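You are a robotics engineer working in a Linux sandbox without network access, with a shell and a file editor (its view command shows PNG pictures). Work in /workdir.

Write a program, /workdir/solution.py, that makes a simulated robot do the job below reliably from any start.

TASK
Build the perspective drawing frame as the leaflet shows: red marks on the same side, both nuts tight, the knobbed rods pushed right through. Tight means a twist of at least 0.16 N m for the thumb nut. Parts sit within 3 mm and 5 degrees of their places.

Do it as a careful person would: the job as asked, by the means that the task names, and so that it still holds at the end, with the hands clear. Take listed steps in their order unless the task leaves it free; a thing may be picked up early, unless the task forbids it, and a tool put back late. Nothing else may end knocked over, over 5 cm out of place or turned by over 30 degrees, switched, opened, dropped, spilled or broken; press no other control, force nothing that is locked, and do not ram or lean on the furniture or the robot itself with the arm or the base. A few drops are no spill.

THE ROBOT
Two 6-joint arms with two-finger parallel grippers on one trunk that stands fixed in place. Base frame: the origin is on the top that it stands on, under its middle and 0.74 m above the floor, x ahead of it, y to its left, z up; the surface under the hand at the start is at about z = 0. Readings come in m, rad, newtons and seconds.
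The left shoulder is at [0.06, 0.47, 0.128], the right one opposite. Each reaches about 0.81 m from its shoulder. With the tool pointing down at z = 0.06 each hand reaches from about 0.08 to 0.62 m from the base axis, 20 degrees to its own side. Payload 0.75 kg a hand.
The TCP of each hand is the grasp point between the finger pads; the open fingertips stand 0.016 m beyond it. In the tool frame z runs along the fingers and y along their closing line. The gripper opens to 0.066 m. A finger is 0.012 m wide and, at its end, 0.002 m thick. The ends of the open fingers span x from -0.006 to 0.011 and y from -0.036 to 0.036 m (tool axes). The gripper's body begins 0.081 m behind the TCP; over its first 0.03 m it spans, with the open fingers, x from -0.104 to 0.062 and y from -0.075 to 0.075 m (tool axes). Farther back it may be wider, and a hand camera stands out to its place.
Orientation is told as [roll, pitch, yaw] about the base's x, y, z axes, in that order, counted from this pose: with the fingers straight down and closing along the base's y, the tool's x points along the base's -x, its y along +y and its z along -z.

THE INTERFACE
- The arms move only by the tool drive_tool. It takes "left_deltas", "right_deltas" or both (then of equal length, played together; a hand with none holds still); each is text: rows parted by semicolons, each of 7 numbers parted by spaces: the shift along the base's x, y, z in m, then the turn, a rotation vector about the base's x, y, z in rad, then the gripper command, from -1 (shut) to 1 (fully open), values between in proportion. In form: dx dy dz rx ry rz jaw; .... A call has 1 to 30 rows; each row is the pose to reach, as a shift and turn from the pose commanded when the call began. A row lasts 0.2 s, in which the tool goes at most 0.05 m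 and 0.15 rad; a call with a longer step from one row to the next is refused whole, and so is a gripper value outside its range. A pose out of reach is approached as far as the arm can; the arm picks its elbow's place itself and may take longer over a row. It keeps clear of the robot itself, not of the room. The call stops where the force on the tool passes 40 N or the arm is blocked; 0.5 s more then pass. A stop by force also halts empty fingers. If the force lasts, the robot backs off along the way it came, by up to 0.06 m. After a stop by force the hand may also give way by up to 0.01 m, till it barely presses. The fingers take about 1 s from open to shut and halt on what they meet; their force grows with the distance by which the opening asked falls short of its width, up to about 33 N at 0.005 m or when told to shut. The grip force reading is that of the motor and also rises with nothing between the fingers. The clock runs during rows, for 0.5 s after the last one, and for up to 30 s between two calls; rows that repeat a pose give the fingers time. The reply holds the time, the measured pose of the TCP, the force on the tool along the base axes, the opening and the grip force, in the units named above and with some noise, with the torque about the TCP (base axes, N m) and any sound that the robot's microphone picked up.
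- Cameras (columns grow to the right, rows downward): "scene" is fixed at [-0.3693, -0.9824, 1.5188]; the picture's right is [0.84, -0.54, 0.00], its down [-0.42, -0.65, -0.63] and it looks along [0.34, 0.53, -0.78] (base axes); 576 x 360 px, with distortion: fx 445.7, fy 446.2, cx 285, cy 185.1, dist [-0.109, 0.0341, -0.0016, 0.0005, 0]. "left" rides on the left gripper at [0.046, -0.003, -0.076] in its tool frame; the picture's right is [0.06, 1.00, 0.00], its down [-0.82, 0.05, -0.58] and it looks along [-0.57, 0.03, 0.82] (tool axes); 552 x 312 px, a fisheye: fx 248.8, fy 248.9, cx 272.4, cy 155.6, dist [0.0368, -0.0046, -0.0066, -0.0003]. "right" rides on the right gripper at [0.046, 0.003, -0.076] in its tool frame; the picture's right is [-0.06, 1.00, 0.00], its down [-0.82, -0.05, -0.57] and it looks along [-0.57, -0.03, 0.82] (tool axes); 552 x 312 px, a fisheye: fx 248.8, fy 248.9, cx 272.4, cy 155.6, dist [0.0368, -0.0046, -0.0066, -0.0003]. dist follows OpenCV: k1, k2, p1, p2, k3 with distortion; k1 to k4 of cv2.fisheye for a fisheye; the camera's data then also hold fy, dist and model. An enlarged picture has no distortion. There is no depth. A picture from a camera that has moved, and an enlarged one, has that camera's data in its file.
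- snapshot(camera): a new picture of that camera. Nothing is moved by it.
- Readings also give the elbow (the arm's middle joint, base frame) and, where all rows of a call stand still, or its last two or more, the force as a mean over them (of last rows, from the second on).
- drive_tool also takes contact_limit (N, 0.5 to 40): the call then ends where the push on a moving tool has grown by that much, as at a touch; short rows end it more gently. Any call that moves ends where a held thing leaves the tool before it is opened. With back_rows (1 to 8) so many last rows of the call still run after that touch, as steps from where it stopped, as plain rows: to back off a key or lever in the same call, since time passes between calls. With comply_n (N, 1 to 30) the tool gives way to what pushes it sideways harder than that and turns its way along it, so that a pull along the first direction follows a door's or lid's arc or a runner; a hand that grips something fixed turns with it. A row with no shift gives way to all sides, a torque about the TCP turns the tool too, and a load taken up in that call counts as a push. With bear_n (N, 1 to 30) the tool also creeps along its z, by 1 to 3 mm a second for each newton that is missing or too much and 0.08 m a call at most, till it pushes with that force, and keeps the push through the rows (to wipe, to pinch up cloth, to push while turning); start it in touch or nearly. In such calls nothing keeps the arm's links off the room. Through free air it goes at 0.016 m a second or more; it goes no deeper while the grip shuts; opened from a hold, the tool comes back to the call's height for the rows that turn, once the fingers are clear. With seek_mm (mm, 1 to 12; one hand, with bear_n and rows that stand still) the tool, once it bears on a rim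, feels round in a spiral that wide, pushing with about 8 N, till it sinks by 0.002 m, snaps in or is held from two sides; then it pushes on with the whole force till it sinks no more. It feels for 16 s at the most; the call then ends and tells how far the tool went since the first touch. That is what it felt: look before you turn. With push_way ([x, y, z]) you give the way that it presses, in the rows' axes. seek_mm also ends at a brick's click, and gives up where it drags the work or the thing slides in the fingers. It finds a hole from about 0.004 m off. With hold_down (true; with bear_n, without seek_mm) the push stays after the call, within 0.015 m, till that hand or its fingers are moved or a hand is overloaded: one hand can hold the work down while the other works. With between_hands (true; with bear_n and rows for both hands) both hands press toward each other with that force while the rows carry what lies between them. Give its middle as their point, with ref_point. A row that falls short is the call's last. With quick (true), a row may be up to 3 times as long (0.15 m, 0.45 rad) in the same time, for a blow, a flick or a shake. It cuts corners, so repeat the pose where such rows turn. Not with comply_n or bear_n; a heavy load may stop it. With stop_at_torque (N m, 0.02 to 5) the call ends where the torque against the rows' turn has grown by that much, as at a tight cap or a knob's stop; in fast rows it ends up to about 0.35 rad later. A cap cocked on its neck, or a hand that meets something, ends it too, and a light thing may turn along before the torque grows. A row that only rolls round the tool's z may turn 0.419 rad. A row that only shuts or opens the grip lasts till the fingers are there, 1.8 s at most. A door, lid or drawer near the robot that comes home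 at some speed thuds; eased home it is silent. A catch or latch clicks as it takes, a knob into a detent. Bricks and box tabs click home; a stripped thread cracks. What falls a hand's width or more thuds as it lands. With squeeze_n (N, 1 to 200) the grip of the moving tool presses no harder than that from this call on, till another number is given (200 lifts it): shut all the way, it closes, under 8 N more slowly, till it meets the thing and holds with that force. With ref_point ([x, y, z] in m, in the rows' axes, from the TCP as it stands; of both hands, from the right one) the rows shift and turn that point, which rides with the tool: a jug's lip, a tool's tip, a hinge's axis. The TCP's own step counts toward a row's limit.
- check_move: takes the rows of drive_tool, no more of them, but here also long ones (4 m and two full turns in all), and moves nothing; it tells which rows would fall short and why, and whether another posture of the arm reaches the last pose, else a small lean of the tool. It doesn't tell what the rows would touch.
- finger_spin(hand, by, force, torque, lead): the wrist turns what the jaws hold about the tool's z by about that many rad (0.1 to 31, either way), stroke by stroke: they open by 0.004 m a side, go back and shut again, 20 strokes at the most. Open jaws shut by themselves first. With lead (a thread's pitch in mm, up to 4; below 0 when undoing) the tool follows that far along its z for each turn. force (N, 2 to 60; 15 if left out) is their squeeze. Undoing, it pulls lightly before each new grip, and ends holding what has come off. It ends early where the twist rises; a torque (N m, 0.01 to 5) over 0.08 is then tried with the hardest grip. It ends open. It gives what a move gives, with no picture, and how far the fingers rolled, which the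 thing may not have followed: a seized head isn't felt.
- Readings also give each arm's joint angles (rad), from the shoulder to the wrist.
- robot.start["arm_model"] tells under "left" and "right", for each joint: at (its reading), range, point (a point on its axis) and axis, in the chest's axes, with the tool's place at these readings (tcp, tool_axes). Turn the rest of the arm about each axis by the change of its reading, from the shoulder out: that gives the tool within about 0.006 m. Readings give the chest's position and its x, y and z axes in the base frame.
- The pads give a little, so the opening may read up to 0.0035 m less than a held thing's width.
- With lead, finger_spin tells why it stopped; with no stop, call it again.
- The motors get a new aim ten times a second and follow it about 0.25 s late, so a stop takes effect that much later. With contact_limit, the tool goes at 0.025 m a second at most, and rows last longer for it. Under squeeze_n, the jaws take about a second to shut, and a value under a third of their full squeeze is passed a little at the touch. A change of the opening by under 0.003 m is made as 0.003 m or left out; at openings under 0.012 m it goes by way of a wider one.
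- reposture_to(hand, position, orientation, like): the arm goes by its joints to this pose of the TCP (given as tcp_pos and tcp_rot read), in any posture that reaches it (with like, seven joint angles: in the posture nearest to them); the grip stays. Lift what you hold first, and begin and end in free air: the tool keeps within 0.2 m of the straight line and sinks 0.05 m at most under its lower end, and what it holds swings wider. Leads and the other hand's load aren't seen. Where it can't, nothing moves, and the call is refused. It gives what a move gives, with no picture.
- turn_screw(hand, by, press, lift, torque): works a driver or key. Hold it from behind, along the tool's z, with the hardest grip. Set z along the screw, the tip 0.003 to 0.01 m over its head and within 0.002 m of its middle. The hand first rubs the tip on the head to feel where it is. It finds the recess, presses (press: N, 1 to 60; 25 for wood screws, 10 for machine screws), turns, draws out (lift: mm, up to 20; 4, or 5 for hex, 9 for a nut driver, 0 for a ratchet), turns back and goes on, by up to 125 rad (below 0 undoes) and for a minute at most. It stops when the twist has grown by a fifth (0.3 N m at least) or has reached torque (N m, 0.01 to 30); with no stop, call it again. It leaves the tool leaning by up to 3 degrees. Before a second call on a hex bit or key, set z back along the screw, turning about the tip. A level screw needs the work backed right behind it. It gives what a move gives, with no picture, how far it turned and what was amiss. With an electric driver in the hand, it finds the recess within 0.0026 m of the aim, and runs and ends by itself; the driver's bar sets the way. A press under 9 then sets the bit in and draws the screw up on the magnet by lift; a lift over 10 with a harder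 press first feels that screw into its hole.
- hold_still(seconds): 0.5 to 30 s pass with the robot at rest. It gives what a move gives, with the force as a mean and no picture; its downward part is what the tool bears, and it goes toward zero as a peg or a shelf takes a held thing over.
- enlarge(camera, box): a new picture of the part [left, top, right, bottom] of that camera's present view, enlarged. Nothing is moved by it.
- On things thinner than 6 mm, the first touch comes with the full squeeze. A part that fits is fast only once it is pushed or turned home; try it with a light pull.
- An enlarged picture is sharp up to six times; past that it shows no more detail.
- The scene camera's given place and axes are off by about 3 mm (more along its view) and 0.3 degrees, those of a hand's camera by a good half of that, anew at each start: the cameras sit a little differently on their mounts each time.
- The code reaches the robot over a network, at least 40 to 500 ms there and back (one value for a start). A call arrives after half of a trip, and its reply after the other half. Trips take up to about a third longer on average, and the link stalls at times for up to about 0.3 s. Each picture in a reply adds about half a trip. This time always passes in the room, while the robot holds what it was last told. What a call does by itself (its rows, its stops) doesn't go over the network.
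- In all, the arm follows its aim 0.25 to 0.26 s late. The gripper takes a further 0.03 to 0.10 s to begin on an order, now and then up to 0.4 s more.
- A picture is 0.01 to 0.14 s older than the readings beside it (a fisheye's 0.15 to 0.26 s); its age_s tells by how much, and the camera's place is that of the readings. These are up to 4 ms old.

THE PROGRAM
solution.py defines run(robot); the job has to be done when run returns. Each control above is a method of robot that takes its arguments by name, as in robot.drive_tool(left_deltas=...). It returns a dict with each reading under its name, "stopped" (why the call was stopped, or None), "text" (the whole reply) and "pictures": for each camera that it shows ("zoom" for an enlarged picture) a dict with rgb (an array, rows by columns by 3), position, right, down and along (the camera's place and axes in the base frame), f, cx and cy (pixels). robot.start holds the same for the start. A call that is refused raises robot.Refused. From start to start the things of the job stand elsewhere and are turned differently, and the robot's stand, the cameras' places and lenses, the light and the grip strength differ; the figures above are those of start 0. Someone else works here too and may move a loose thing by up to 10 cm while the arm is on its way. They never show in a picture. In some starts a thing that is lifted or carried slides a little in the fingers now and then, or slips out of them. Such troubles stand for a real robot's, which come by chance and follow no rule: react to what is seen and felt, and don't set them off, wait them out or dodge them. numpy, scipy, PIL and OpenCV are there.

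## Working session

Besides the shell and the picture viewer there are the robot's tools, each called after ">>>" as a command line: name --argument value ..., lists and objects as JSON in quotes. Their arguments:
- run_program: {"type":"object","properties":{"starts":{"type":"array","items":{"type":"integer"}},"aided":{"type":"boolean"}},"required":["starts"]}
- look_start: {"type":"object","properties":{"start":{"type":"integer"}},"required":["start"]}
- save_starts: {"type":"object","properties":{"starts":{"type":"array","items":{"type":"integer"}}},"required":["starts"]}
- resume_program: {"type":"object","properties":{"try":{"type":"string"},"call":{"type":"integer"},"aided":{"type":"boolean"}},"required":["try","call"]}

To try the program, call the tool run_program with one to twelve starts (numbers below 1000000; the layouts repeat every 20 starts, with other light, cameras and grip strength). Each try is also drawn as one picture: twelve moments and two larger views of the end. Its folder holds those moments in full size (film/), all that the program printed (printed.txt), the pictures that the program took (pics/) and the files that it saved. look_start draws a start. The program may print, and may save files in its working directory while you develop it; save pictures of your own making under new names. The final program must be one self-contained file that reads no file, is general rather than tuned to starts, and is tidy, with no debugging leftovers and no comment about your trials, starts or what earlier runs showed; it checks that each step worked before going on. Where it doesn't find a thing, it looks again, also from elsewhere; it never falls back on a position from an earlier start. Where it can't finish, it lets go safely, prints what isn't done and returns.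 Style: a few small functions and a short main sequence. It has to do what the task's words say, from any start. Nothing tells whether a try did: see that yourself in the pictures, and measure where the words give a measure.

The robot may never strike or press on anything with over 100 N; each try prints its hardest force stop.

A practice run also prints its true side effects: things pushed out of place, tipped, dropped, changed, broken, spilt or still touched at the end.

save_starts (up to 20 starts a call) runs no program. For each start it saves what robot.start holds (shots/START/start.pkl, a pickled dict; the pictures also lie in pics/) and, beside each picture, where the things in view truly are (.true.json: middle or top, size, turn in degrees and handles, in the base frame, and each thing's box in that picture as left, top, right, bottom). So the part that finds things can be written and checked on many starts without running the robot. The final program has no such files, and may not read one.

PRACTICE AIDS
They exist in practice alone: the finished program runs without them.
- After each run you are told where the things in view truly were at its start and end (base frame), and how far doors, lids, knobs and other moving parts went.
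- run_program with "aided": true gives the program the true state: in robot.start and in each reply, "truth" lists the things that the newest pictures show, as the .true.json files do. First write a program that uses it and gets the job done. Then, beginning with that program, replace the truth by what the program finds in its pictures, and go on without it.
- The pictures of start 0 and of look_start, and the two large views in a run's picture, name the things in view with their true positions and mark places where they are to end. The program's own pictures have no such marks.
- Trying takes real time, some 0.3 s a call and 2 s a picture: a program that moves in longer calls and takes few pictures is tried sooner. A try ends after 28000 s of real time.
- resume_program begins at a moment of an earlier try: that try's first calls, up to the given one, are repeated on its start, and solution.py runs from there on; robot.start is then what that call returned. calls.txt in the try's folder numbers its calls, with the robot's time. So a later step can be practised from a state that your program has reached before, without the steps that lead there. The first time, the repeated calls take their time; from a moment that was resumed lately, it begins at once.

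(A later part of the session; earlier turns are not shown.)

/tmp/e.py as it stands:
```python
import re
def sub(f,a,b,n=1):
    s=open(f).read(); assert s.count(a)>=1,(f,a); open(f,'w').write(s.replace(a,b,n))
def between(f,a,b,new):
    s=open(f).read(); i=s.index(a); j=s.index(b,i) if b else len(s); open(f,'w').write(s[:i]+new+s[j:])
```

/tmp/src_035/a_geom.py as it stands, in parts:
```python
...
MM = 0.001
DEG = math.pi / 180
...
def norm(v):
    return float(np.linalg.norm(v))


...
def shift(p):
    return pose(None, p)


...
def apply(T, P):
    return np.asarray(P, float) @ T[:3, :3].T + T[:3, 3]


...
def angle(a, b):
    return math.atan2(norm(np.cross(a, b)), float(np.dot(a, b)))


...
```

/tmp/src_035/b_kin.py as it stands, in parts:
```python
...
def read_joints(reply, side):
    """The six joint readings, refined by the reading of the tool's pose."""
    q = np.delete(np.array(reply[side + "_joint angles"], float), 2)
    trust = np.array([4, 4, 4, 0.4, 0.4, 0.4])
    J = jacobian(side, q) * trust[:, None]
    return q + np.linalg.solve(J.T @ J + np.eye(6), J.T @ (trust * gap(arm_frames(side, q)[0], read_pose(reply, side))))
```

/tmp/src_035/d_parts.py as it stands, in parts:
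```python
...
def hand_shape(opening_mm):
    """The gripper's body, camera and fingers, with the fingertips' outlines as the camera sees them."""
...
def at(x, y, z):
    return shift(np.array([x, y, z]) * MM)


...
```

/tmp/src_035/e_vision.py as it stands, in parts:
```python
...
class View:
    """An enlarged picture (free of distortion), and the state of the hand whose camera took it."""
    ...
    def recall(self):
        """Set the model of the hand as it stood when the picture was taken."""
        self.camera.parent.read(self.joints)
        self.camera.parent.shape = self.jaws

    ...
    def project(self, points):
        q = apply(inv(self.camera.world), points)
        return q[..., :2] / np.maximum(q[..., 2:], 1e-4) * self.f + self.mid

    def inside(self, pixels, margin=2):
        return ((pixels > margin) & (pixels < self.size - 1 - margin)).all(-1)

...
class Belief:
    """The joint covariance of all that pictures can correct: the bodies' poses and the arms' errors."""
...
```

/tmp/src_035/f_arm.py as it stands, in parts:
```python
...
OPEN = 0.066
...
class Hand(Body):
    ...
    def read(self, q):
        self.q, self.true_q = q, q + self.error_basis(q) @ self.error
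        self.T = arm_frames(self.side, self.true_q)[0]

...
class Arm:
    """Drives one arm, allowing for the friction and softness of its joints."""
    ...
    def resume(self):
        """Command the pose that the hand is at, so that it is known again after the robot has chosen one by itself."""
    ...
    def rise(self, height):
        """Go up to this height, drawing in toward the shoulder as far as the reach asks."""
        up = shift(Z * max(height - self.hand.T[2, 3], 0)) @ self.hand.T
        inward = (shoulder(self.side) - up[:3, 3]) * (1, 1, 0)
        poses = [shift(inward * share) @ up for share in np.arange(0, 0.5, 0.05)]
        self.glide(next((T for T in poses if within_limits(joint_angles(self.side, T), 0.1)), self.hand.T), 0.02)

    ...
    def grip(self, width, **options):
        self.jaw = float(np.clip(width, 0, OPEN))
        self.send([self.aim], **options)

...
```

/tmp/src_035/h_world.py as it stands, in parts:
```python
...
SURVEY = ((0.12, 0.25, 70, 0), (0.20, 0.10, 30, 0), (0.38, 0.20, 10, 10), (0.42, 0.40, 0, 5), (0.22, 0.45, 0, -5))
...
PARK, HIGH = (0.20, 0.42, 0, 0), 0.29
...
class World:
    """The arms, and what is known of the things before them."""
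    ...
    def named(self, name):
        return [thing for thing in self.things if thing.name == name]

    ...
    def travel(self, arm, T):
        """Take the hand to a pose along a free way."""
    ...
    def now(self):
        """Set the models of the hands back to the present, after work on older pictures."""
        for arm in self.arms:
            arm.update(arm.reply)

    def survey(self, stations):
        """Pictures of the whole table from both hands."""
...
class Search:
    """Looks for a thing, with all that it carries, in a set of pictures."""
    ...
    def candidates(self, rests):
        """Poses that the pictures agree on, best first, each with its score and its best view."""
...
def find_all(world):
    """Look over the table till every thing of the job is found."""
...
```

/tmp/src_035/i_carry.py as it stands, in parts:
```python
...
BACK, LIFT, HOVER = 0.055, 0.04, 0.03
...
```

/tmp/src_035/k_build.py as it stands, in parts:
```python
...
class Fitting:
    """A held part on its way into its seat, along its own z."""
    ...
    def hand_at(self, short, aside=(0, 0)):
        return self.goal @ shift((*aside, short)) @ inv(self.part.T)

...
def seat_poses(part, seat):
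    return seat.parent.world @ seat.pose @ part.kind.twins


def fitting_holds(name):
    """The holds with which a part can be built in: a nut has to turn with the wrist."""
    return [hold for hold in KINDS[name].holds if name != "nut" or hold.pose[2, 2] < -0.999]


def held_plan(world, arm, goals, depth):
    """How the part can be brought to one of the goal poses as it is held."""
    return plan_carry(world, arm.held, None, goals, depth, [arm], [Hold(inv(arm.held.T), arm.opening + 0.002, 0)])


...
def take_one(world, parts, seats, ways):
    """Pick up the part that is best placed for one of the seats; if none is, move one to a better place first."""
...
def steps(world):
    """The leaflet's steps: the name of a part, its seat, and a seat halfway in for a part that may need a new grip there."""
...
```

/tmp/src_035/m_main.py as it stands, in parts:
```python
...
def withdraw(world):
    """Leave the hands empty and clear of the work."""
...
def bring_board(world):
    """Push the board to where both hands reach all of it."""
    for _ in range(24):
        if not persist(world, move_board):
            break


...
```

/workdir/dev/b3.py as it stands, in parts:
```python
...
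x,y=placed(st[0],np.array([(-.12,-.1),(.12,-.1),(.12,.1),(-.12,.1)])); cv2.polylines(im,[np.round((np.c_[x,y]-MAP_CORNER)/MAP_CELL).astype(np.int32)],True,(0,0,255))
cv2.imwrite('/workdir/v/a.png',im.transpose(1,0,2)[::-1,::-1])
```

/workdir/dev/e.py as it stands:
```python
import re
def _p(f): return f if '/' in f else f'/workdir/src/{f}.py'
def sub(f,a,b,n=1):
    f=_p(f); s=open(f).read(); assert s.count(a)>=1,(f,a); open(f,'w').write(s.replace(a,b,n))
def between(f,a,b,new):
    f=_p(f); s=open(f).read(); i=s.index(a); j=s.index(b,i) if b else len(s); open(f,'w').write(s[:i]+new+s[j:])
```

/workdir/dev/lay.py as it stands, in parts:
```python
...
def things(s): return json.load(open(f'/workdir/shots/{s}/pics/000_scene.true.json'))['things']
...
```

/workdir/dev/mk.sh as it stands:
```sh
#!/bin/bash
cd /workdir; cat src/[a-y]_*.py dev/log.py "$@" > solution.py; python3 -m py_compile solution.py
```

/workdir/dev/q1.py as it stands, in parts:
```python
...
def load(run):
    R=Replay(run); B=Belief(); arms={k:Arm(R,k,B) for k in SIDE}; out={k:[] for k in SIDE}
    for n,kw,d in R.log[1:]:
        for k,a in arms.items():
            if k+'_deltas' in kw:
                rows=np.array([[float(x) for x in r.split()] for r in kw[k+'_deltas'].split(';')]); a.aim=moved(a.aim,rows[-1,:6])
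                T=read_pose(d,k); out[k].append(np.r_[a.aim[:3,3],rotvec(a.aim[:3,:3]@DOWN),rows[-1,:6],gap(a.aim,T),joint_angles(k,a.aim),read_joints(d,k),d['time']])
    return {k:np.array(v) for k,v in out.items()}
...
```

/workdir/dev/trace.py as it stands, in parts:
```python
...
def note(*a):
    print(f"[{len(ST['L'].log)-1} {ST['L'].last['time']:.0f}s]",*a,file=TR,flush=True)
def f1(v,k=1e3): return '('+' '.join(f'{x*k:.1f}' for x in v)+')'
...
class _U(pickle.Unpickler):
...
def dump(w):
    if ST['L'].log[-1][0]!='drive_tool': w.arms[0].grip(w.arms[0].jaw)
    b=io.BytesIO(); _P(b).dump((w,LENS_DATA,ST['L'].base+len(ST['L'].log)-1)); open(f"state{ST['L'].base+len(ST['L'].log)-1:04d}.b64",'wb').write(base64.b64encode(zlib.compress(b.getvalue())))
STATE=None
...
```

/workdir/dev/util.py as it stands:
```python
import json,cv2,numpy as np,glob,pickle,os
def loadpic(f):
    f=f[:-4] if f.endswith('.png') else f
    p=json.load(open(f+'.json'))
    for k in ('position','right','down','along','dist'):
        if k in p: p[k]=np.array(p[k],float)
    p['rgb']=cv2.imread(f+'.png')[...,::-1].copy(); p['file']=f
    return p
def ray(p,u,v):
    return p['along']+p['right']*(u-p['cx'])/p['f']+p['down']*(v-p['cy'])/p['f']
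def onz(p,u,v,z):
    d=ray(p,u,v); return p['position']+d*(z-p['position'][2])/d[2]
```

```bash
cd /workdir; ls runs/035_start324/pics | sed -n 7,14p; cat dev/base.py dev/sb3.py | head -50
cat > dev/inject.py <<'E'

# ---- dev: injected drops
DROP=dict(left=None,count=0)
_play=Arm.play
def drop_now(self):
    DROP['left']=None; DROP['count']+=1; note('DROP',self.held.name,f1(self.held.middle))
    self.jaw=min(self.opening+0.016,OPEN); _play(self,[np.zeros(6)]*2); self.jaw=0; _play(self,[np.zeros(6)])
    self.resume(); self.stopped='the held thing was dropped (dev)'; return self.stopped
def play_(self,rows,**o):
    if self.held and DROP['left'] is not None and self.jaw==0 and not o:
        k=DROP['left']
        if len(rows)>k:
            return _play(self,rows[:k+1]) or drop_now(self)
        DROP['left']-=len(rows)
    return _play(self,rows,**o)
Arm.play=play_
E
cat > dev/dg.py <<'E'

def main(L):
    w=World(L); find_all(w); bring_board(w); rng=np.random.default_rng(int(L.start['left_tcp_pos'][0]*1e5))
    S={}
    for name,*seats in steps(w): S.setdefault(name,[]).append(seats)
    board=w.named('board')[0]
    S['nut']=[[s._replace(parent=board,pose=at(0,69,157)@s.pose)] for s, in S['nut']]
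    S['peep sight']=[[s._replace(parent=board,pose=at(0,-75,25)@s.pose)] for s, in S['peep sight']]
    for name in ['nut','nut','post','knobbed rod','rail','peep sight','rod','upright','knobbed rod','rod','upright','rod']:
        seats=S[name].pop(0); parts=w.named(name)
        try:
            arm=take_one(w,parts,seats,fitting_holds(name)); part=arm.held
            DROP['left']=int(rng.integers(0,32))
            try:
                seat=next((seat for seat in seats if held_plan(w,arm,seat_poses(part,seat),seat.mouths[0]).arm),seats[0])
                c=held_plan(w,arm,seat_poses(part,seat),seat.mouths[0]); f=Fitting(w,arm,seat,part.kind.twins[c.goal or 0])
                w.travel(arm,f.hand_at(seat.mouths[0]+HOVER))
                drop_now(arm)
            except Trouble:
                if DROP['left'] is not None: drop_now(arm)
            part.parent,part.T=part.origin; arm.held=None; w.in_work=part; arm.rise(HIGH)
            first=len(L.log); w.survey(SURVEY); note('SURVEY',name,first,len(L.log)); dump(w); note('STATE',len(L.log)-1)
            w.things.remove(part)
        except Trouble as t:
            note('SKIP',name,t); DROP['left']=None
            for a in w.arms:
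                if a.held: a.grip(OPEN); w.things.remove(a.held); a.held=None
                a.rise(HIGH)
    withdraw(w)
E
dev/mk.sh dev/trace.py dev/inject.py dev/dg.py
```

```text
009_zoom.json
009_zoom.png
012_zoom.json
012_zoom.png
013_zoom.json
013_zoom.png
014_zoom.json
014_zoom.png
import sys,types,glob,time; sys.path.insert(0,'/workdir/dev')
from util import *; from draw import *
S=types.ModuleType('S'); exec(compile(''.join(open(f).read() for f in sorted(glob.glob('/workdir/src/[a-y]_*.py'))),'sol','exec'),S.__dict__)
globals().update({k:v for k,v in S.__dict__.items() if not k.startswith('__')})
np.set_printoptions(precision=2,suppress=True,linewidth=200)
U=np.r_[[MM]*3,[DEG]*3]
def dims(D,keys,items,free,reaches=(8,6,4,3,2,2),prior=0.1):
    """items: (view, body, make_shape(D), others, setup); free: {body: cov}"""
    bodies=list(free); first=[b.T for b in bodies]; n=len(keys); N=n+6*len(bodies)
    for reach in reaches:
        H=np.zeros((N,N)); g=np.zeros(N); shares=[]
        for v,body,mk,others,setup in items:
            if setup: setup()
            sh=body.shape=mk(D); t=edge_points(v,body,others)
            if not len(t): continue
            pts,px,nrm,d=image_edges(v,body,t)
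            off,w=nearest_edges(edge_strength(v,px,nrm,d,reach),0.7*reach); shares.append(((w>0)&(np.abs(off)<1.3)).mean()); w=w*t[:,9]/(1+(off/(0.6*reach))**2)**2
            eye=apply(inv(body.world),v.eye); L0=sh.edges(eye); a,b=L0[:,:3],L0[:,3:6]; u=b-a
            s=np.clip(((t[:,None,:3]-a)*u).sum(-1)/(u*u).sum(-1),0,1); dist=np.linalg.norm(a+s[...,None]*u-t[:,None,:3],axis=-1)+1e-3*(1-np.abs(t[:,3:6]@unit(u).T)); k=dist.argmin(1); s=s[np.arange(len(k)),k][:,None]
            J=np.zeros((len(k),N))
            for i,key in enumerate(keys):
                L1=mk({**D,key:D[key]+1e-2}).edges(eye)
                if len(L1)!=len(L0): continue
                J[:,i]=((v.project(apply(body.world,L1[k,:3]*(1-s)+L1[k,3:6]*s))-v.project(apply(body.world,L0[k,:3]*(1-s)+L0[k,3:6]*s)))*nrm).sum(1)/1e-2
            for i,f in enumerate(bodies):
                if f in body.chain()+v.camera.chain(): J[:,n+6*i:n+6*i+6]=(pixel_rates(v,body,pts,[f])*nrm[:,:,None]).sum(1)
            H+=J.T@(J*w[:,None]); g+=J.T@(w*off)
        for i,(f,T) in enumerate(zip(bodies,first)):
            sl=slice(n+6*i,n+6*i+6); P=np.linalg.inv(free[f]); H[sl,sl]+=P; g[sl]-=P@gap(np.eye(4),inv(T)@f.T)
        H[:n,:n]+=np.eye(n)*prior; dl=np.linalg.solve(H,g)
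        for key,x in zip(keys,dl): D[key]=D[key]+x
        for i,f in enumerate(bodies): f.T=f.T@twist(dl[n+6*i:n+6*i+6])
    print({k:(round(float(D[k]),2),round(float(s),2)) for k,s in zip(keys,np.sqrt(np.diag(np.linalg.inv(H))))},'share',np.percentile(shares,[0,10,50]))
"""rank of the true post / nuts among the sightings"""
from sb import *
f0=S.Search.sightings
def sightings(self,rests):
    r=f0(self,rests)
    if self.thing.name in('post','nut'):
        C=[np.array(t['centre']) for t in truth(st) if self.thing.name in t['name']]; m=(self.shape.skin.min(0)+self.shape.skin.max(0))/2
        OUT.append(self.thing.name+str([[k for k,(v,T) in enumerate(r) if norm(apply(T,m)-c)<0.022 and abs(apply(T,m)[2]-c[2])<0.006] for c in C]).replace(' ',''))
    return r
S.Search.sightings=sightings
for st in map(int,sys.argv[1:]):
    OUT=[]; bench(st); print('    ',*OUT,flush=True)
```

>>> run_program --starts '[340,341,345,346,349,351,352,353]' --aided true

```text
start 340: the program ran to its end; ended at 1367 s after 599 calls; force stops 0; side effects: df rail was dropped, not set down; df upright0 was dropped, not set down; df upright1 was dropped, not set down; picture: runs/036_start340/film.png
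truly, at the start (base frame, m): weighted base board middle [0.271, -0.028, 0.019], turned 1.0 degrees; drilled upright middle [0.37, 0.285, 0.09], turned -91.0 degrees; drilled upright middle [0.369, 0.22, 0.09], turned -91.0 degrees; plain grid rod middle [0.298, 0.289, 0.085], turned -91.0 degrees; plain grid rod middle [0.297, 0.244, 0.085], turned -91.0 degrees; plain grid rod middle [0.296, 0.199, 0.085], turned -91.0 degrees; sight post middle [0.213, 0.323, 0.031], turned -69.0 degrees; peep sight middle [0.297, 0.151, 0.043], turned -91.0 degrees; knobbed grid rod middle [0.34, -0.387, 0.02], turned 170.0 degrees; knobbed grid rod middle [0.389, -0.395, 0.02], turned 170.0 degrees; head rail middle [0.145, -0.246, 0.008], turned 132.0 degrees; thumb nut middle [0.443, -0.135, 0.009], turned 166.0 degrees; thumb nut middle [0.472, -0.278, 0.009], turned -139.0 degrees; drilled stand middle [0.334, 0.215, 0.015], turned -91.0 degrees; notched rest middle [0.365, -0.388, 0.012], turned -99.0 degrees; leaflet middle [0.622, -0.15, 0.133], turned -95.0 degrees
truly, at the end (base frame, m): weighted base board middle [0.214, -0.038, 0.019], turned -99.0 degrees; drilled upright middle [0.37, 0.285, 0.09], turned -91.0 degrees; drilled upright middle [0.195, 0.424, 0.084], turned 1.0 degrees; plain grid rod middle [0.195, 0.263, 0.002], turned 131.0 degrees; plain grid rod middle [0.209, 0.199, 0.017], turned -62.0 degrees; plain grid rod middle [0.297, -0.012, 0.092], turned -98.0 degrees; sight post middle [0.193, 0.216, 0.008], turned -106.0 degrees; peep sight middle [0.302, 0.11, 0.024], turned 21.0 degrees; knobbed grid rod middle [0.253, -0.302, 0.011], turned -69.0 degrees; knobbed grid rod middle [0.243, -0.293, 0.005], turned -97.0 degrees; head rail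 middle [0.195, -0.167, 0.035], turned -168.0 degrees; thumb nut middle [0.178, 0.028, 0.034], turned -30.0 degrees; thumb nut middle [0.231, -0.054, 0.034], turned 0.0 degrees; notched rest middle [0.365, -0.387, 0.012], turned -99.0 degrees; drilled stand middle [0.334, 0.216, 0.015], turned -91.0 degrees

start 341: the program ran to its end; ended at 1277 s after 565 calls; force stops 0; side effects: none; picture: runs/036_start341/film.png
truly, at the start (base frame, m): weighted base board middle [0.309, 0.025, 0.019], turned -92.0 degrees; drilled upright middle [0.291, 0.362, 0.09], turned -106.0 degrees; drilled upright middle [0.273, 0.299, 0.09], turned -106.0 degrees; plain grid rod middle [0.222, 0.384, 0.085], turned -106.0 degrees; plain grid rod middle [0.21, 0.341, 0.085], turned -106.0 degrees; plain grid rod middle [0.198, 0.297, 0.085], turned -106.0 degrees; sight post middle [0.371, 0.189, 0.031], turned 121.0 degrees; peep sight middle [0.187, 0.25, 0.043], turned -106.0 degrees; knobbed grid rod middle [0.221, -0.251, 0.02], turned 164.0 degrees; knobbed grid rod middle [0.269, -0.264, 0.02], turned 164.0 degrees; head rail middle [0.132, -0.128, 0.008], turned -95.0 degrees; thumb nut middle [0.346, -0.181, 0.009], turned 34.0 degrees; thumb nut middle [0.368, -0.232, 0.009], turned -156.0 degrees; notched rest middle [0.246, -0.254, 0.012], turned -106.0 degrees; drilled stand middle [0.238, 0.304, 0.015], turned -106.0 degrees; leaflet middle [0.583, 0.017, 0.133], turned -90.0 degrees
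truly, at the end (base frame, m): weighted base board middle [0.22, 0.027, 0.019], turned -91.0 degrees; drilled upright middle [0.364, 0.395, 0.011], turned -101.0 degrees; drilled upright middle [0.22, 0.05, 0.043], turned -1.0 degrees; plain grid rod middle [0.241, 0.224, 0.032], turned -49.0 degrees; plain grid rod middle [0.298, 0.065, 0.092], turned -81.0 degrees; plain grid rod middle [0.157, 0.176, 0.006], turned -174.0 degrees; sight post middle [0.233, 0.166, 0.026], turned -90.0 degrees; peep sight middle [0.198, 0.181, 0.003], turned -178.0 degrees; knobbed grid rod middle [0.25, -0.211, 0.023], turned 177.0 degrees; knobbed grid rod middle [0.282, -0.221, 0.022], turned 90.0 degrees; head rail middle [0.396, 0.027, 0.008], turned -90.0 degrees; thumb nut middle [0.283, -0.064, 0.04], turned 86.0 degrees; thumb nut middle [0.246, 0.03, 0.035], turned -95.0 degrees; drilled stand middle [0.238, 0.304, 0.015], turned -106.0 degrees; notched rest middle [0.244, -0.254, 0.012], turned -106.0 degrees

start 345: the program ran to its end; ended at 1023 s after 499 calls; force stops 0; side effects: none; picture: runs/036_start345/film.png
truly, at the start (base frame, m): weighted base board middle [0.342, 0.003, 0.019], turned -91.0 degrees; drilled upright middle [0.354, 0.362, 0.09], turned -98.0 degrees; drilled upright middle [0.345, 0.297, 0.09], turned -98.0 degrees; plain grid rod middle [0.283, 0.375, 0.085], turned -98.0 degrees; plain grid rod middle [0.277, 0.33, 0.085], turned -98.0 degrees; plain grid rod middle [0.271, 0.286, 0.085], turned -98.0 degrees; sight post middle [0.212, 0.254, 0.031], turned 94.0 degrees; peep sight middle [0.266, 0.238, 0.043], turned -98.0 degrees; knobbed grid rod middle [0.325, -0.323, 0.02], turned 171.0 degrees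; knobbed grid rod middle [0.374, -0.33, 0.02], turned 171.0 degrees; head rail middle [0.169, -0.274, 0.008], turned -75.0 degrees; thumb nut middle [0.372, -0.174, 0.009], turned 70.0 degrees; thumb nut middle [0.456, -0.153, 0.009], turned 141.0 degrees; drilled stand middle [0.31, 0.297, 0.015], turned -98.0 degrees; notched rest middle [0.35, -0.323, 0.012], turned -98.0 degrees; leaflet middle [0.656, 0.005, 0.133], turned -90.0 degrees
truly, at the end (base frame, m): weighted base board middle [0.218, 0.023, 0.019], turned -88.0 degrees; drilled upright middle [0.497, 0.301, 0.011], turned -14.0 degrees; drilled upright middle [0.345, 0.297, 0.09], turned -98.0 degrees; plain grid rod middle [0.441, -0.025, 0.002], turned 42.0 degrees; plain grid rod middle [0.272, 0.13, 0.039], turned -49.0 degrees; plain grid rod middle [0.308, 0.292, 0.036], turned 179.0 degrees; sight post middle [0.204, 0.179, 0.031], turned 31.0 degrees; peep sight middle [0.285, 0.255, 0.033], turned -25.0 degrees; knobbed grid rod middle [0.293, -0.231, 0.006], turned -58.0 degrees; knobbed grid rod middle [0.232, -0.215, 0.006], turned 168.0 degrees; head rail middle [0.284, -0.009, 0.045], turned -85.0 degrees; thumb nut middle [0.203, 0.058, 0.036], turned -57.0 degrees; drilled stand middle [0.31, 0.297, 0.015], turned -98.0 degrees; notched rest middle [0.35, -0.323, 0.012], turned -98.0 degrees

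start 346: the program ran to its end; ended at 1268 s after 576 calls; force stops 0; side effects: none; picture: runs/036_start346/film.png
truly, at the start (base frame, m): weighted base board middle [0.361, -0.023, 0.019], turned -89.0 degrees; drilled upright middle [0.412, 0.36, 0.09], turned -82.0 degrees; drilled upright middle [0.422, 0.295, 0.09], turned -82.0 degrees; plain grid rod middle [0.341, 0.352, 0.085], turned -82.0 degrees; plain grid rod middle [0.347, 0.308, 0.085], turned -82.0 degrees; plain grid rod middle [0.353, 0.263, 0.085], turned -82.0 degrees; sight post middle [0.183, -0.083, 0.031], turned 15.0 degrees; peep sight middle [0.362, 0.216, 0.043], turned -82.0 degrees; knobbed grid rod middle [0.362, -0.316, 0.02], turned -173.0 degrees; knobbed grid rod middle [0.411, -0.309, 0.02], turned -173.0 degrees; head rail middle [0.099, -0.204, 0.008], turned -69.0 degrees; thumb nut middle [0.499, -0.174, 0.009], turned -58.0 degrees; thumb nut middle [0.533, -0.322, 0.009], turned 93.0 degrees; notched rest middle [0.386, -0.31, 0.012], turned -82.0 degrees; drilled stand middle [0.388, 0.285, 0.015], turned -82.0 degrees; leaflet middle [0.64, -0.068, 0.133], turned -88.0 degrees
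truly, at the end (base frame, m): weighted base board middle [0.228, 0.022, 0.019], turned -91.0 degrees; drilled upright middle [0.408, 0.422, 0.014], turned 18.0 degrees; drilled upright middle [0.234, 0.022, 0.036], turned -107.0 degrees; plain grid rod middle [0.477, 0.362, 0.002], turned 22.0 degrees; plain grid rod middle [0.345, 0.307, 0.085], turned -71.0 degrees; plain grid rod middle [0.3, 0.058, 0.092], turned -97.0 degrees; sight post middle [0.153, 0.024, 0.042], turned -91.0 degrees; peep sight middle [0.311, 0.182, 0.003], turned -47.0 degrees; knobbed grid rod middle [0.288, -0.228, 0.006], turned -92.0 degrees; knobbed grid rod middle [0.398, -0.297, 0.025], turned -174.0 degrees; head rail middle [0.08, -0.138, 0.008], turned -73.0 degrees; thumb nut middle [0.291, 0.207, 0.01], turned -93.0 degrees; thumb nut middle [0.298, -0.08, 0.048], turned -151.0 degrees; notched rest middle [0.385, -0.31, 0.012], turned -83.0 degrees; drilled stand middle [0.386, 0.286, 0.015], turned -82.0 degrees

start 349: the program ran to its end; ended at 1095 s after 516 calls; force stops 0; side effects: none; picture: runs/036_start349/film.png
truly, at the start (base frame, m): weighted base board middle [0.308, 0.022, 0.019], turned -97.0 degrees; drilled upright middle [0.42, 0.358, 0.09], turned -107.0 degrees; drilled upright middle [0.401, 0.296, 0.09], turned -107.0 degrees; plain grid rod middle [0.352, 0.382, 0.085], turned -107.0 degrees; plain grid rod middle [0.339, 0.339, 0.085], turned -107.0 degrees; plain grid rod middle [0.326, 0.295, 0.085], turned -107.0 degrees; sight post middle [0.145, 0.29, 0.031], turned -136.0 degrees; peep sight middle [0.314, 0.249, 0.043], turned -107.0 degrees; knobbed grid rod middle [0.29, -0.267, 0.02], turned 174.0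 degrees; knobbed grid rod middle [0.34, -0.272, 0.02], turned 174.0 degrees; head rail middle [0.102, -0.236, 0.008], turned -101.0 degrees; thumb nut middle [0.421, -0.163, 0.009], turned 69.0 degrees; thumb nut middle [0.51, -0.153, 0.009], turned 147.0 degrees; drilled stand middle [0.366, 0.301, 0.015], turned -107.0 degrees; leaflet middle [0.592, 0.096, 0.133], turned -87.0 degrees; notched rest middle [0.315, -0.266, 0.012], turned -96.0 degrees
truly, at the end (base frame, m): weighted base board middle [0.21, 0.024, 0.019], turned -87.0 degrees; drilled upright middle [0.41, 0.094, 0.013], turned -56.0 degrees; drilled upright middle [0.256, 0.402, 0.011], turned 116.0 degrees; plain grid rod middle [0.354, 0.379, 0.085], turned -107.0 degrees; plain grid rod middle [0.311, 0.225, 0.032], turned 159.0 degrees; plain grid rod middle [0.33, 0.292, 0.085], turned -107.0 degrees; sight post middle [0.161, 0.206, 0.031], turned -177.0 degrees; peep sight middle [0.294, 0.191, 0.003], turned 58.0 degrees; knobbed grid rod middle [0.297, -0.214, 0.019], turned 176.0 degrees; knobbed grid rod middle [0.266, -0.206, 0.013], turned -68.0 degrees; head rail middle [0.209, 0.003, 0.042], turned -92.0 degrees; thumb nut middle [0.287, -0.01, 0.047], turned -11.0 degrees; thumb nut middle [0.189, 0.047, 0.034], turned 15.0 degrees; notched rest middle [0.314, -0.267, 0.012], turned -96.0 degrees; drilled stand middle [0.366, 0.301, 0.015], turned -107.0 degrees

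start 351: the program ran to its end; ended at 761 s after 350 calls; force stops 0; side effects: none; picture: runs/036_start351/film.png
truly, at the start (base frame, m): weighted base board middle [0.238, 0.032, 0.019], turned -104.0 degrees; drilled upright middle [0.316, 0.365, 0.09], turned -89.0 degrees; drilled upright middle [0.318, 0.3, 0.09], turned -89.0 degrees; plain grid rod middle [0.244, 0.366, 0.085], turned -89.0 degrees; plain grid rod middle [0.245, 0.321, 0.085], turned -89.0 degrees; plain grid rod middle [0.246, 0.276, 0.085], turned -89.0 degrees; sight post middle [0.245, 0.43, 0.031], turned 161.0 degrees; peep sight middle [0.249, 0.228, 0.043], turned -89.0 degrees; knobbed grid rod middle [0.339, -0.29, 0.02], turned -179.0 degrees; knobbed grid rod middle [0.389, -0.289, 0.02], turned -179.0 degrees; head rail middle [0.189, -0.325, 0.008], turned 104.0 degrees; thumb nut middle [0.418, -0.053, 0.009], turned 118.0 degrees; thumb nut middle [0.469, -0.167, 0.009], turned -167.0 degrees; drilled stand middle [0.283, 0.294, 0.015], turned -89.0 degrees; leaflet middle [0.56, 0.119, 0.133], turned -91.0 degrees; notched rest middle [0.364, -0.286, 0.012], turned -88.0 degrees
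truly, at the end (base frame, m): weighted base board middle [0.213, 0.039, 0.019], turned -93.0 degrees; drilled upright middle [0.263, 0.408, 0.013], turned -87.0 degrees; drilled upright middle [0.202, 0.328, 0.09], turned -49.0 degrees; plain grid rod middle [0.108, 0.336, 0.085], turned -50.0 degrees; plain grid rod middle [0.132, 0.297, 0.085], turned -49.0 degrees; plain grid rod middle [0.167, 0.267, 0.085], turned -50.0 degrees; sight post middle [0.25, 0.488, 0.008], turned -26.0 degrees; peep sight middle [0.193, 0.174, 0.003], turned -107.0 degrees; knobbed grid rod middle [0.289, -0.23, 0.005], turned -11.0 degrees; knobbed grid rod middle [0.268, -0.215, 0.017], turned 97.0 degrees; head rail middle [0.28, -0.106, 0.011], turned 4.0 degrees; thumb nut middle [0.418, -0.053, 0.009], turned 118.0 degrees; thumb nut middle [0.412, -0.092, 0.009], turned -169.0 degrees; drilled stand middle [0.179, 0.302, 0.015], turned -49.0 degrees; notched rest middle [0.363, -0.286, 0.012], turned -89.0 degrees

start 352: the program ran to its end; ended at 1337 s after 620 calls; force stops 0; side effects: none; picture: runs/036_start352/film.png
truly, at the start (base frame, m): weighted base board middle [0.331, -0.044, 0.019], turned -5.0 degrees; drilled upright middle [0.242, 0.326, 0.09], turned -59.0 degrees; drilled upright middle [0.276, 0.271, 0.09], turned -59.0 degrees; plain grid rod middle [0.179, 0.291, 0.085], turned -59.0 degrees; plain grid rod middle [0.202, 0.253, 0.085], turned -59.0 degrees; plain grid rod middle [0.225, 0.215, 0.085], turned -59.0 degrees; sight post middle [0.422, 0.343, 0.031], turned 24.0 degrees; peep sight middle [0.252, 0.175, 0.043], turned -59.0 degrees; knobbed grid rod middle [0.366, -0.337, 0.02], turned -168.0 degrees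; knobbed grid rod middle [0.415, -0.326, 0.02], turned -168.0 degrees; head rail middle [0.089, -0.267, 0.008], turned -66.0 degrees; thumb nut middle [0.483, -0.22, 0.009], turned 176.0 degrees; thumb nut middle [0.494, -0.324, 0.009], turned -108.0 degrees; drilled stand middle [0.248, 0.248, 0.015], turned -59.0 degrees; notched rest middle [0.39, -0.328, 0.012], turned -78.0 degrees; leaflet middle [0.631, -0.023, 0.133], turned -93.0 degrees
truly, at the end (base frame, m): weighted base board middle [0.223, -0.018, 0.019], turned -94.0 degrees; drilled upright middle [0.256, 0.307, 0.114], turned -63.0 degrees; drilled upright middle [0.187, 0.409, 0.011], turned 79.0 degrees; plain grid rod middle [0.231, 0.129, 0.02], turned -172.0 degrees; plain grid rod middle [0.201, 0.251, 0.085], turned -58.0 degrees; plain grid rod middle [0.298, -0.066, 0.092], turned -93.0 degrees; sight post middle [0.191, 0.006, 0.056], turned -83.0 degrees; peep sight middle [0.223, 0.066, 0.028], turned -141.0 degrees; knobbed grid rod middle [0.297, -0.315, 0.005], turned 101.0 degrees; knobbed grid rod middle [0.273, -0.275, 0.008], turned -6.0 degrees; head rail middle [0.121, -0.167, 0.018], turned -52.0 degrees; thumb nut middle [0.25, 0.019, 0.035], turned -39.0 degrees; thumb nut middle [0.399, -0.181, 0.009], turned -162.0 degrees; drilled stand middle [0.248, 0.249, 0.015], turned -59.0 degrees; notched rest middle [0.39, -0.328, 0.012], turned -78.0 degrees

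start 353: the program ran to its end; ended at 1289 s after 591 calls; force stops 0; side effects: none; picture: runs/036_start353/film.png
truly, at the start (base frame, m): weighted base board middle [0.27, 0.011, 0.019], turned 172.0 degrees; drilled upright middle [0.336, 0.346, 0.09], turned -108.0 degrees; drilled upright middle [0.316, 0.284, 0.09], turned -108.0 degrees; plain grid rod middle [0.268, 0.371, 0.085], turned -108.0 degrees; plain grid rod middle [0.254, 0.328, 0.085], turned -108.0 degrees; plain grid rod middle [0.241, 0.285, 0.085], turned -108.0 degrees; sight post middle [0.402, 0.378, 0.031], turned 137.0 degrees; peep sight middle [0.228, 0.238, 0.043], turned -108.0 degrees; knobbed grid rod middle [0.292, -0.264, 0.02], turned 178.0 degrees; knobbed grid rod middle [0.342, -0.265, 0.02], turned 178.0 degrees; head rail middle [0.122, -0.273, 0.008], turned 22.0 degrees; thumb nut middle [0.381, -0.138, 0.009], turned -91.0 degrees; thumb nut middle [0.436, -0.232, 0.009], turned 177.0 degrees; drilled stand middle [0.281, 0.29, 0.015], turned -108.0 degrees; notched rest middle [0.317, -0.262, 0.012], turned -92.0 degrees; leaflet middle [0.555, 0.032, 0.133], turned -83.0 degrees
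truly, at the end (base frame, m): weighted base board middle [0.237, 0.038, 0.019], turned -99.0 degrees; drilled upright middle [0.375, 0.31, 0.084], turned -102.0 degrees; drilled upright middle [0.311, 0.038, 0.055], turned 169.0 degrees; plain grid rod middle [0.209, 0.37, 0.023], turned -115.0 degrees; plain grid rod middle [0.158, 0.276, 0.002], turned -56.0 degrees; plain grid rod middle [0.199, 0.181, 0.002], turned -95.0 degrees; sight post middle [0.368, 0.148, 0.008], turned -162.0 degrees; peep sight middle [0.203, 0.089, 0.028], turned 109.0 degrees; knobbed grid rod middle [0.3, -0.213, 0.022], turned 0.0 degrees; knobbed grid rod middle [0.261, -0.218, 0.005], turned -100.0 degrees; head rail middle [0.27, -0.023, 0.045], turned -64.0 degrees; thumb nut middle [0.316, -0.033, 0.046], turned -69.0 degrees; thumb nut middle [0.218, 0.028, 0.034], turned 172.0 degrees; drilled stand middle [0.28, 0.291, 0.015], turned -108.0 degrees; notched rest middle [0.316, -0.262, 0.012], turned -92.0 degrees
```

```bash
cd /workdir; cat > dev/dr.py <<'E'
import sys,pickle,glob,re,numpy as np
KEY={'nut':'thumb nut','post':'sight post','knobbed rod':'knobbed','rail':'head rail','peep sight':'peep','rod':'plain','upright':'upright'}
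def drops(pat):
    for d in sorted(glob.glob(f'/workdir/runs/{pat}*')):
        tr=open(d+'/trace.txt').read(); L=pickle.load(open(d+'/log.pkl','rb'))
        for m in re.finditer(r'\[(\d+) \d+s\] DROP ([a-z ]+) \((.*?)\)(?:(?!DROP).)*?SURVEY \2 (\d+) (\d+)\n.*?STATE (\d+)',tr,re.S):
            k,name,a,b,st=int(m[1]),m[2],int(m[4]),int(m[5]),int(m[6]); p=np.array(m[3].split(),float)/1e3
            seen=lambda i,j:{tuple(t['centre']):t for n,kw,r in L[i:j] for t in r.get('truth') or [] if KEY[name] in t['name']}
            before,after=seen(0,k-12),seen(a,b)
            new=[t for c,t in after.items() if all(np.linalg.norm(np.array(c)-o)>0.004 for o in before)]
            yield d,name,p,(new[-1] if new else None),a,b,st,L
if __name__=='__main__':
    R={}
    for d,name,p,t,a,b,st,L in drops(sys.argv[1]):
        R.setdefault(name,[]).append(f"{d[-3:]}:h{p[2]*1e3:.0f} "+(f"d{np.linalg.norm(t['centre'][:2]-p[:2])*1e3:.0f} z{t['foot_top_z'][0]*1e3:.0f} t{t['tilt']}" if t else 'same'))
    for n,v in R.items(): print(n,'|',' | '.join(v))
E
python3 dev/dr.py 036; grep -h SKIP runs/036*/trace.txt | cut -c1-130
```

```text
nut | 340:h205 d110 z25 t180 | 340:h89 d36 z25 t180 | 341:h222 d7 z30 t31 | 341:h139 d13 z17 t55 | 345:h130 same | 345:h211 same | 346:h224 d12 z32 t90 | 346:h221 d96 z-8 t55 | 349:h222 d57 z28 t63 | 349:h155 d38 z25 t180 | 352:h144 d3 z0 t0 | 352:h147 d5 z17 t55 | 353:h181 d35 z37 t180 | 353:h135 d30 z25 t180
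post | 340:h120 d7 z0 t0 | 341:h91 d4 z37 t0 | 345:h77 same | 346:h83 d0 z11 t0 | 349:h90 d8 z0 t0 | 351:h222 d3 z0 t0 | 352:h84 d1 z25 t0 | 353:h218 d96 z0 t90
knobbed rod | 340:h78 d30 z-5 t88 | 340:h111 d27 z-1 t91 | 341:h78 d26 z0 t97 | 341:h118 d41 z5 t95 | 345:h78 same | 345:h117 same | 346:h77 d23 z-5 t88 | 346:h70 d22 z18 t90 | 349:h77 d29 z15 t88 | 349:h116 d48 z-6 t84 | 351:h75 d23 z-5 t88 | 351:h118 d22 z0 t94 | 352:h76 d43 z-6 t88 | 352:h118 d23 z-1 t90 | 353:h77 d19 z-5 t88 | 353:h117 d48 z4 t94
rail | 340:h146 d16 z0 t15 | 341:h217 d112 z0 t0 | 345:h204 same | 346:h96 d57 z0 t180 | 349:h211 d36 z25 t90 | 351:h153 d9 z0 t10 | 352:h104 d11 z0 t48 | 353:h187 d7 z37 t0
peep sight | 340:h96 d54 z-6 t133 | 341:h91 d44 z0 t90 | 345:h85 same | 346:h90 d26 z0 t90 | 349:h98 d51 z0 t90 | 351:h90 d22 z0 t90 | 352:h75 d7 z25 t90 | 353:h122 d29 z25 t90
rod | 340:h182 d118 z-1 t90 | 340:h199 d106 z-1 t101 | 340:h144 d3 z13 t3 | 341:h276 d85 z30 t90 | 341:h162 d88 z0 t93 | 341:h147 d7 z13 t3 | 345:h180 same | 345:h234 same | 345:h149 same | 346:h312 d143 z-1 t90 | 346:h147 same | 346:h146 d5 z13 t4 | 349:h153 same | 349:h270 d100 z29 t90 | 351:h274 d7 z6 t3 | 352:h145 d4 z13 t4 | 352:h183 d74 z-2 t76 | 353:h287 d107 z-1 t106 | 353:h212 d106 z-1 t90 | 353:h153 d83 z0 t90
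upright | 340:h263 same | 340:h140 d400 z114 t2 | 341:h168 d98 z0 t90 | 341:h141 d94 z23 t95 | 346:h240 d104 z-1 t93 | 346:h142 d116 z25 t90 | 349:h157 d19 z0 t90 | 349:h143 d309 z133 t1 | 351:h146 d147 z125 t15 | 352:h277 d4 z30 t0 | 352:h125 d190 z145 t1 | 353:h146 d9 z0 t0 | 353:h140 d87 z37 t89
[373 794s] SKIP upright the left arm was stopped: stopped in row 5 (left hand): the held thing left the tool; the commanded pose i
[457 948s] SKIP upright the upright is not where it was
[513 1086s] SKIP rod the rod is not where it was
[53 172s] SKIP nut the nut is not where it was
[57 198s] SKIP nut the nut is not where it was
[339 736s] SKIP rod the rod is not where it was
[343 743s] SKIP upright the upright is not where it was
[347 754s] SKIP rod the rod is not where it was
[616 1323s] SKIP rod the rod is not where it was
```

```bash
cd /workdir; cat > dev/db.py <<'E'
"""offline bench for dropped parts: db.py pattern [names]"""
import sys,os,glob,json,types,time,pickle,io,zlib,base64,numpy as np,cv2
sys.path.insert(0,'/workdir/dev'); from dr import drops,KEY
os.makedirs(f'/tmp/db{os.getpid()}',exist_ok=True); os.chdir(f'/tmp/db{os.getpid()}')
exec(compile(''.join(open(f).read() for f in sorted(glob.glob('/workdir/src/[a-y]_*.py'))+['/workdir/dev/log.py','/workdir/dev/trace.py']),'sol','exec'))
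Belief.fit=_bfit; NOTES=[]
def note(*a): NOTES.append(' '.join(map(str,a)))
def load(d,a,b,st,L):
    ST['L']=types.SimpleNamespace(start=L[st][2],log=L,last=L[st][2])
    w,_,_=_U(io.BytesIO(zlib.decompress(base64.b64decode(open(f'{d}/state{st:04d}.b64').read())))).load(); views=[]
    for k in range(a,b):
        n,kw,r=L[k]
        if n=='enlarge':
            arm=[x for x in w.arms if x.side==kw['camera']][0]; arm.hand.read(read_joints([x[2] for x in L[:k+1] if 'left_tcp_pos' in x[2]][-1],arm.side)); arm.hand.shape=hand_shape(0)
            v=View({**r['pictures']['zoom'],'rgb':cv2.imread(f'{d}/pics/{k:03d}_zoom.png')[...,::-1].copy()},arm.camera); v.call=k; views.append(v)
    w.now(); return w,views
def cases(pat,names):
    for d,name,p,t,a,b,st,L in drops(pat):
        if names and name not in names: continue
        T={tuple(t['centre']):t for n,kw,r in L[a:b] for t in r.get('truth') or [] if KEY[name] in t['name']}
        w,views=load(d,a,b,st,L); part=w.in_work
        mid=lambda T,s=part.shape:apply(T,(s.skin.min(0)+s.skin.max(0))/2)
        loose=[t for t in T.values() if not any(o is not part and o.name==name and norm(mid(o.world)-t['centre'])<0.012 for o in w.things)]
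        yield d,name,w,views,part,loose,mid
E
cat > dev/db1.py <<'E'
exec(open('/workdir/dev/db.py').read())
for d,name,w,views,part,loose,mid in cases(sys.argv[1],sys.argv[2:]):
    t0=time.time(); s=Search(w,part,views)
    C=s.candidates([shift(Z*h)@r for r in part.kind.rests for h in (0,25*MM)])[:4]
    out=[]
    for c in C:
        T=c[2]; t=min(loose,key=lambda t:norm(mid(T)-t['centre']),default=None); e=mid(T)-t['centre'] if t else np.ones(3)
        out.append(f"{c[0]:.0f}:"+(f"{f1(e)}t{angle(T[:3,2],Z)/DEG:.0f}" if norm(e)<0.02 else 'X'))
    print(d[-3:],name[:4],[f"z{t['centre'][2]*1e3:.0f}t{t['tilt']}" for t in loose],*out,f'{time.time()-t0:.0f}s',flush=True)
E
cd dev; sed -n 1,3p ../runs/036_start345/trace.txt | cut -c1-100; grep -m3 "DROP\|SURVEY\|STATE" ../runs/036_start345/trace.txt; OMP_NUM_THREADS=1 timeout 500 python3 db1.py 036_start341
```

```text
[1 1s]    resume l (0.0 0.0 -0.2)(-0.1 0.0 0.0)  
[2 2s]    resume r (0.3 -0.5 0.0)(-0.1 -0.0 0.0)  
[3 4s]    l n5 to (329.1 126.6 290.0) miss (0.0 -0.1 -0.2)(-0.1 -0.1 -0.0) F(-5.6 6.3 -4.5) op 65.9 
[73 223s] DROP nut (386.8 -95.3 130.0)
[104 277s] SURVEY nut 78 105
[105 278s] STATE 105[ WARN:0@0.915] global loadsave.cpp:275 findDecoder imread_('/workdir/runs/036_start341/pics/086_zoom.png'): can't open/read file: check file path/integrity
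Traceback (most recent call last):
  File "/workdir/dev/db1.py", line 2, in <module>
    for d,name,w,views,part,loose,mid in cases(sys.argv[1],sys.argv[2:]):
                                         ~~~~~^^^^^^^^^^^^^^^^^^^^^^^^^^
  File "<string>", line 21, in cases
  File "<string>", line 15, in load
TypeError: 'NoneType' object is not subscriptable
```

```bash
cd /workdir; grep enlarge runs/036_start341/calls.txt | sed -n 1,12p | tr '\n' ';'; ls runs/036_start341/pics | grep zoom.png | head -12 | tr '\n' ' '; ls runs/036_start341/pics | grep -c zoom.png;  grep -c enlarge runs/036_start341/calls.txt; ls runs/036_start341/pics | sed 's/^[0-9]*_//' | sort | uniq -c; python3 - <<'E'
import pickle
L=pickle.load(open('/workdir/runs/036_start345/log.pkl','rb'))
print([ (k,len(r.get('truth') or [])) for k,(n,kw,r) in enumerate(L[60:110])])
E
```

```text
7 17.2 s enlarge;9 21.9 s enlarge;10 22.4 s enlarge;11 22.9 s enlarge;13 26.2 s enlarge;15 30.1 s enlarge;17 34.4 s enlarge;20 41.9 s enlarge;22 46.6 s enlarge;23 47.0 s enlarge;24 47.5 s enlarge;26 51.0 s enlarge;010_zoom.png 012_zoom.png 013_zoom.png 015_zoom.png 017_zoom.png 020_zoom.png 022_zoom.png 026_zoom.png 029_zoom.png 030_zoom.png 031_zoom.png 033_zoom.png 217
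217
      1 left.json
      1 left.png
      1 right.json
      1 right.png
      1 scene.json
      1 scene.png
    217 zoom.json
    217 zoom.png
[(0, 16), (1, 16), (2, 16), (3, 16), (4, 16), (5, 15), (6, 16), (7, 16), (8, 16), (9, 16), (10, 16), (11, 16), (12, 16), (13, 16), (14, 0), (15, 0), (16, 0), (17, 0), (18, 0), (19, 0), (20, 0), (21, 0), (22, 0), (23, 0), (24, 0), (25, 0), (26, 0), (27, 0), (28, 0), (29, 0), (30, 0), (31, 0), (32, 0), (33, 0), (34, 0), (35, 0), (36, 0), (37, 0), (38, 0), (39, 0), (40, 0), (41, 0), (42, 0), (43, 0), (44, 0), (45, 0), (46, 0), (47, 0), (48, 0), (49, 0)]
```

```bash
cd /workdir; python3 - <<'E'
exec(open('/workdir/dev/e.py').read())
sub('/workdir/dev/db.py',"views=[]\n","views=[]\n    P=dict(zip([k for k,x in enumerate(L) if x[0]=='enlarge'],sorted(glob.glob(d+'/pics/*_zoom.png'),key=lambda f:int(os.path.basename(f).split('_')[0]))))\n")
sub('/workdir/dev/db.py',"cv2.imread(f'{d}/pics/{k:03d}_zoom.png')","cv2.imread(P[k])")
E
cd dev; OMP_NUM_THREADS=1 timeout 550 python3 db1.py 036_start341 > /tmp/o1 2>&1 & cd /workdir/dev; OMP_NUM_THREADS=1 timeout 550 python3 db1.py 036_start353 >/tmp/o2 2>&1; wait; cat /tmp/o1 /tmp/o2
```

```text
341 nut ['z43t31'] 34:X 15:X 9:X 8s
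341 nut ['z43t31', 'z35t55'] 11s
341 post ['z68t0'] -9:X 45s
341 knob ['z22t97'] 46:X 35:X 28:X 24:X 12s
341 rail ['z8t0'] 78:(-5.2 -0.3 0.3)t0 -5:X 8s
341 peep ['z3t90'] 1:X -1:X -3:X 14s
341 rod ['z32t90'] 27:X 24:X 21:X 19:X 9s
341 upri ['z11t90'] 84:(-4.7 -1.8 0.2)t90 -6:X -6:X 15s
341 knob ['z23t95', 'z22t97'] 43:X 37:X 28:X 24:X 11s
341 rod ['z32t90', 'z6t93'] 43:(-4.9 5.1 -3.5)t90 42:(-1.5 3.3 -3.5)t90 32:X 25:X 10s
341 upri ['z11t90', 'z43t95'] 98:(-3.9 -1.4 -0.0)t90 -3:X -5:X 14s
341 rod ['z32t90', 'z92t3', 'z6t93'] 49:X 42:(-4.9 2.8 -3.5)t90 37:(0.1 1.2 -3.5)t90 25:X 10s
353 nut ['z46t180'] 38:X 27:X 22:X 17:X 8s
353 nut ['z46t180', 'z34t180'] 11:(-5.8 -0.7 -0.5)t0 11s
353 post ['z8t90'] 40:(0.2 5.8 0.1)t90 32s
353 knob ['z6t88'] 85:(-1.4 -0.5 -0.9)t90 26:X 23:(-2.8 -19.2 -1.0)t90 21:X 12s
353 rail ['z45t0'] 0:X -1:X -6:X -7:X 14s
353 peep ['z28t90'] -2:X 14s
353 rod ['z23t106'] 44:X 35:X 26:X 20:X 9s
353 upri ['z84t0'] 13:X 12:X 11:X 11:X 24s
353 knob ['z22t94', 'z5t89'] 83:(-1.0 -0.8 0.1)t90 27:X 27:X 27:X 12s
353 rod ['z23t106', 'z2t90'] 51:X 38:(-4.2 3.3 0.4)t90 29:(-0.7 4.6 0.5)t90 27:X 10s
353 upri ['z84t0', 'z55t89'] 7:X 5:X 4:X 2:X 23s
353 rod ['z23t106', 'z2t90', 'z2t90'] 47:X 45:(-5.0 6.4 0.5)t90 43:X 40:(1.8 3.4 0.5)t90 10s
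```

```bash
cd /workdir; cat > dev/db2.py <<'E'
exec(open('/workdir/dev/db.py').read())
rows=[]
for d,name,w,views,part,loose,mid in cases(sys.argv[1],sys.argv[2:]):
    if not loose: continue
    c=np.array(loose[-1]['centre']); V=[]
    for v in views:
        v.recall(); p=v.project(c)
        if v.inside(p,15): V.append((v.f/norm(v.eye-c),v,p))
    V.sort(key=lambda x:-x[0]); ims=[]
    for s,v,p in V[:2]:
        h=int(max(np.ptp(part.shape.skin,axis=0).max()*0.7*s,50)); im=cv2.copyMakeBorder(v.rgb,h,h,h,h,0)[int(p[1]):int(p[1])+2*h,int(p[0]):int(p[0])+2*h]
        im=cv2.resize(im,(200,200),interpolation=cv2.INTER_AREA)[...,::-1].copy(); cv2.putText(im,f"{d[-3:]}{name[:4]} t{loose[-1]['tilt']} n{len(V)} {s/1e3:.1f}",(2,12),0,0.42,(0,255,255),1); ims.append(im)
    rows+=ims+[np.zeros((200,200,3),np.uint8)]*(2-len(ims))
rows+=[np.zeros((200,200,3),np.uint8)]*(-len(rows)%6)
cv2.imwrite('/workdir/v/a.png',np.vstack([np.hstack(rows[k:k+6]) for k in range(0,len(rows),6)]))
E
cd dev; python3 db2.py 036_start341
```

```text
(no output)
```

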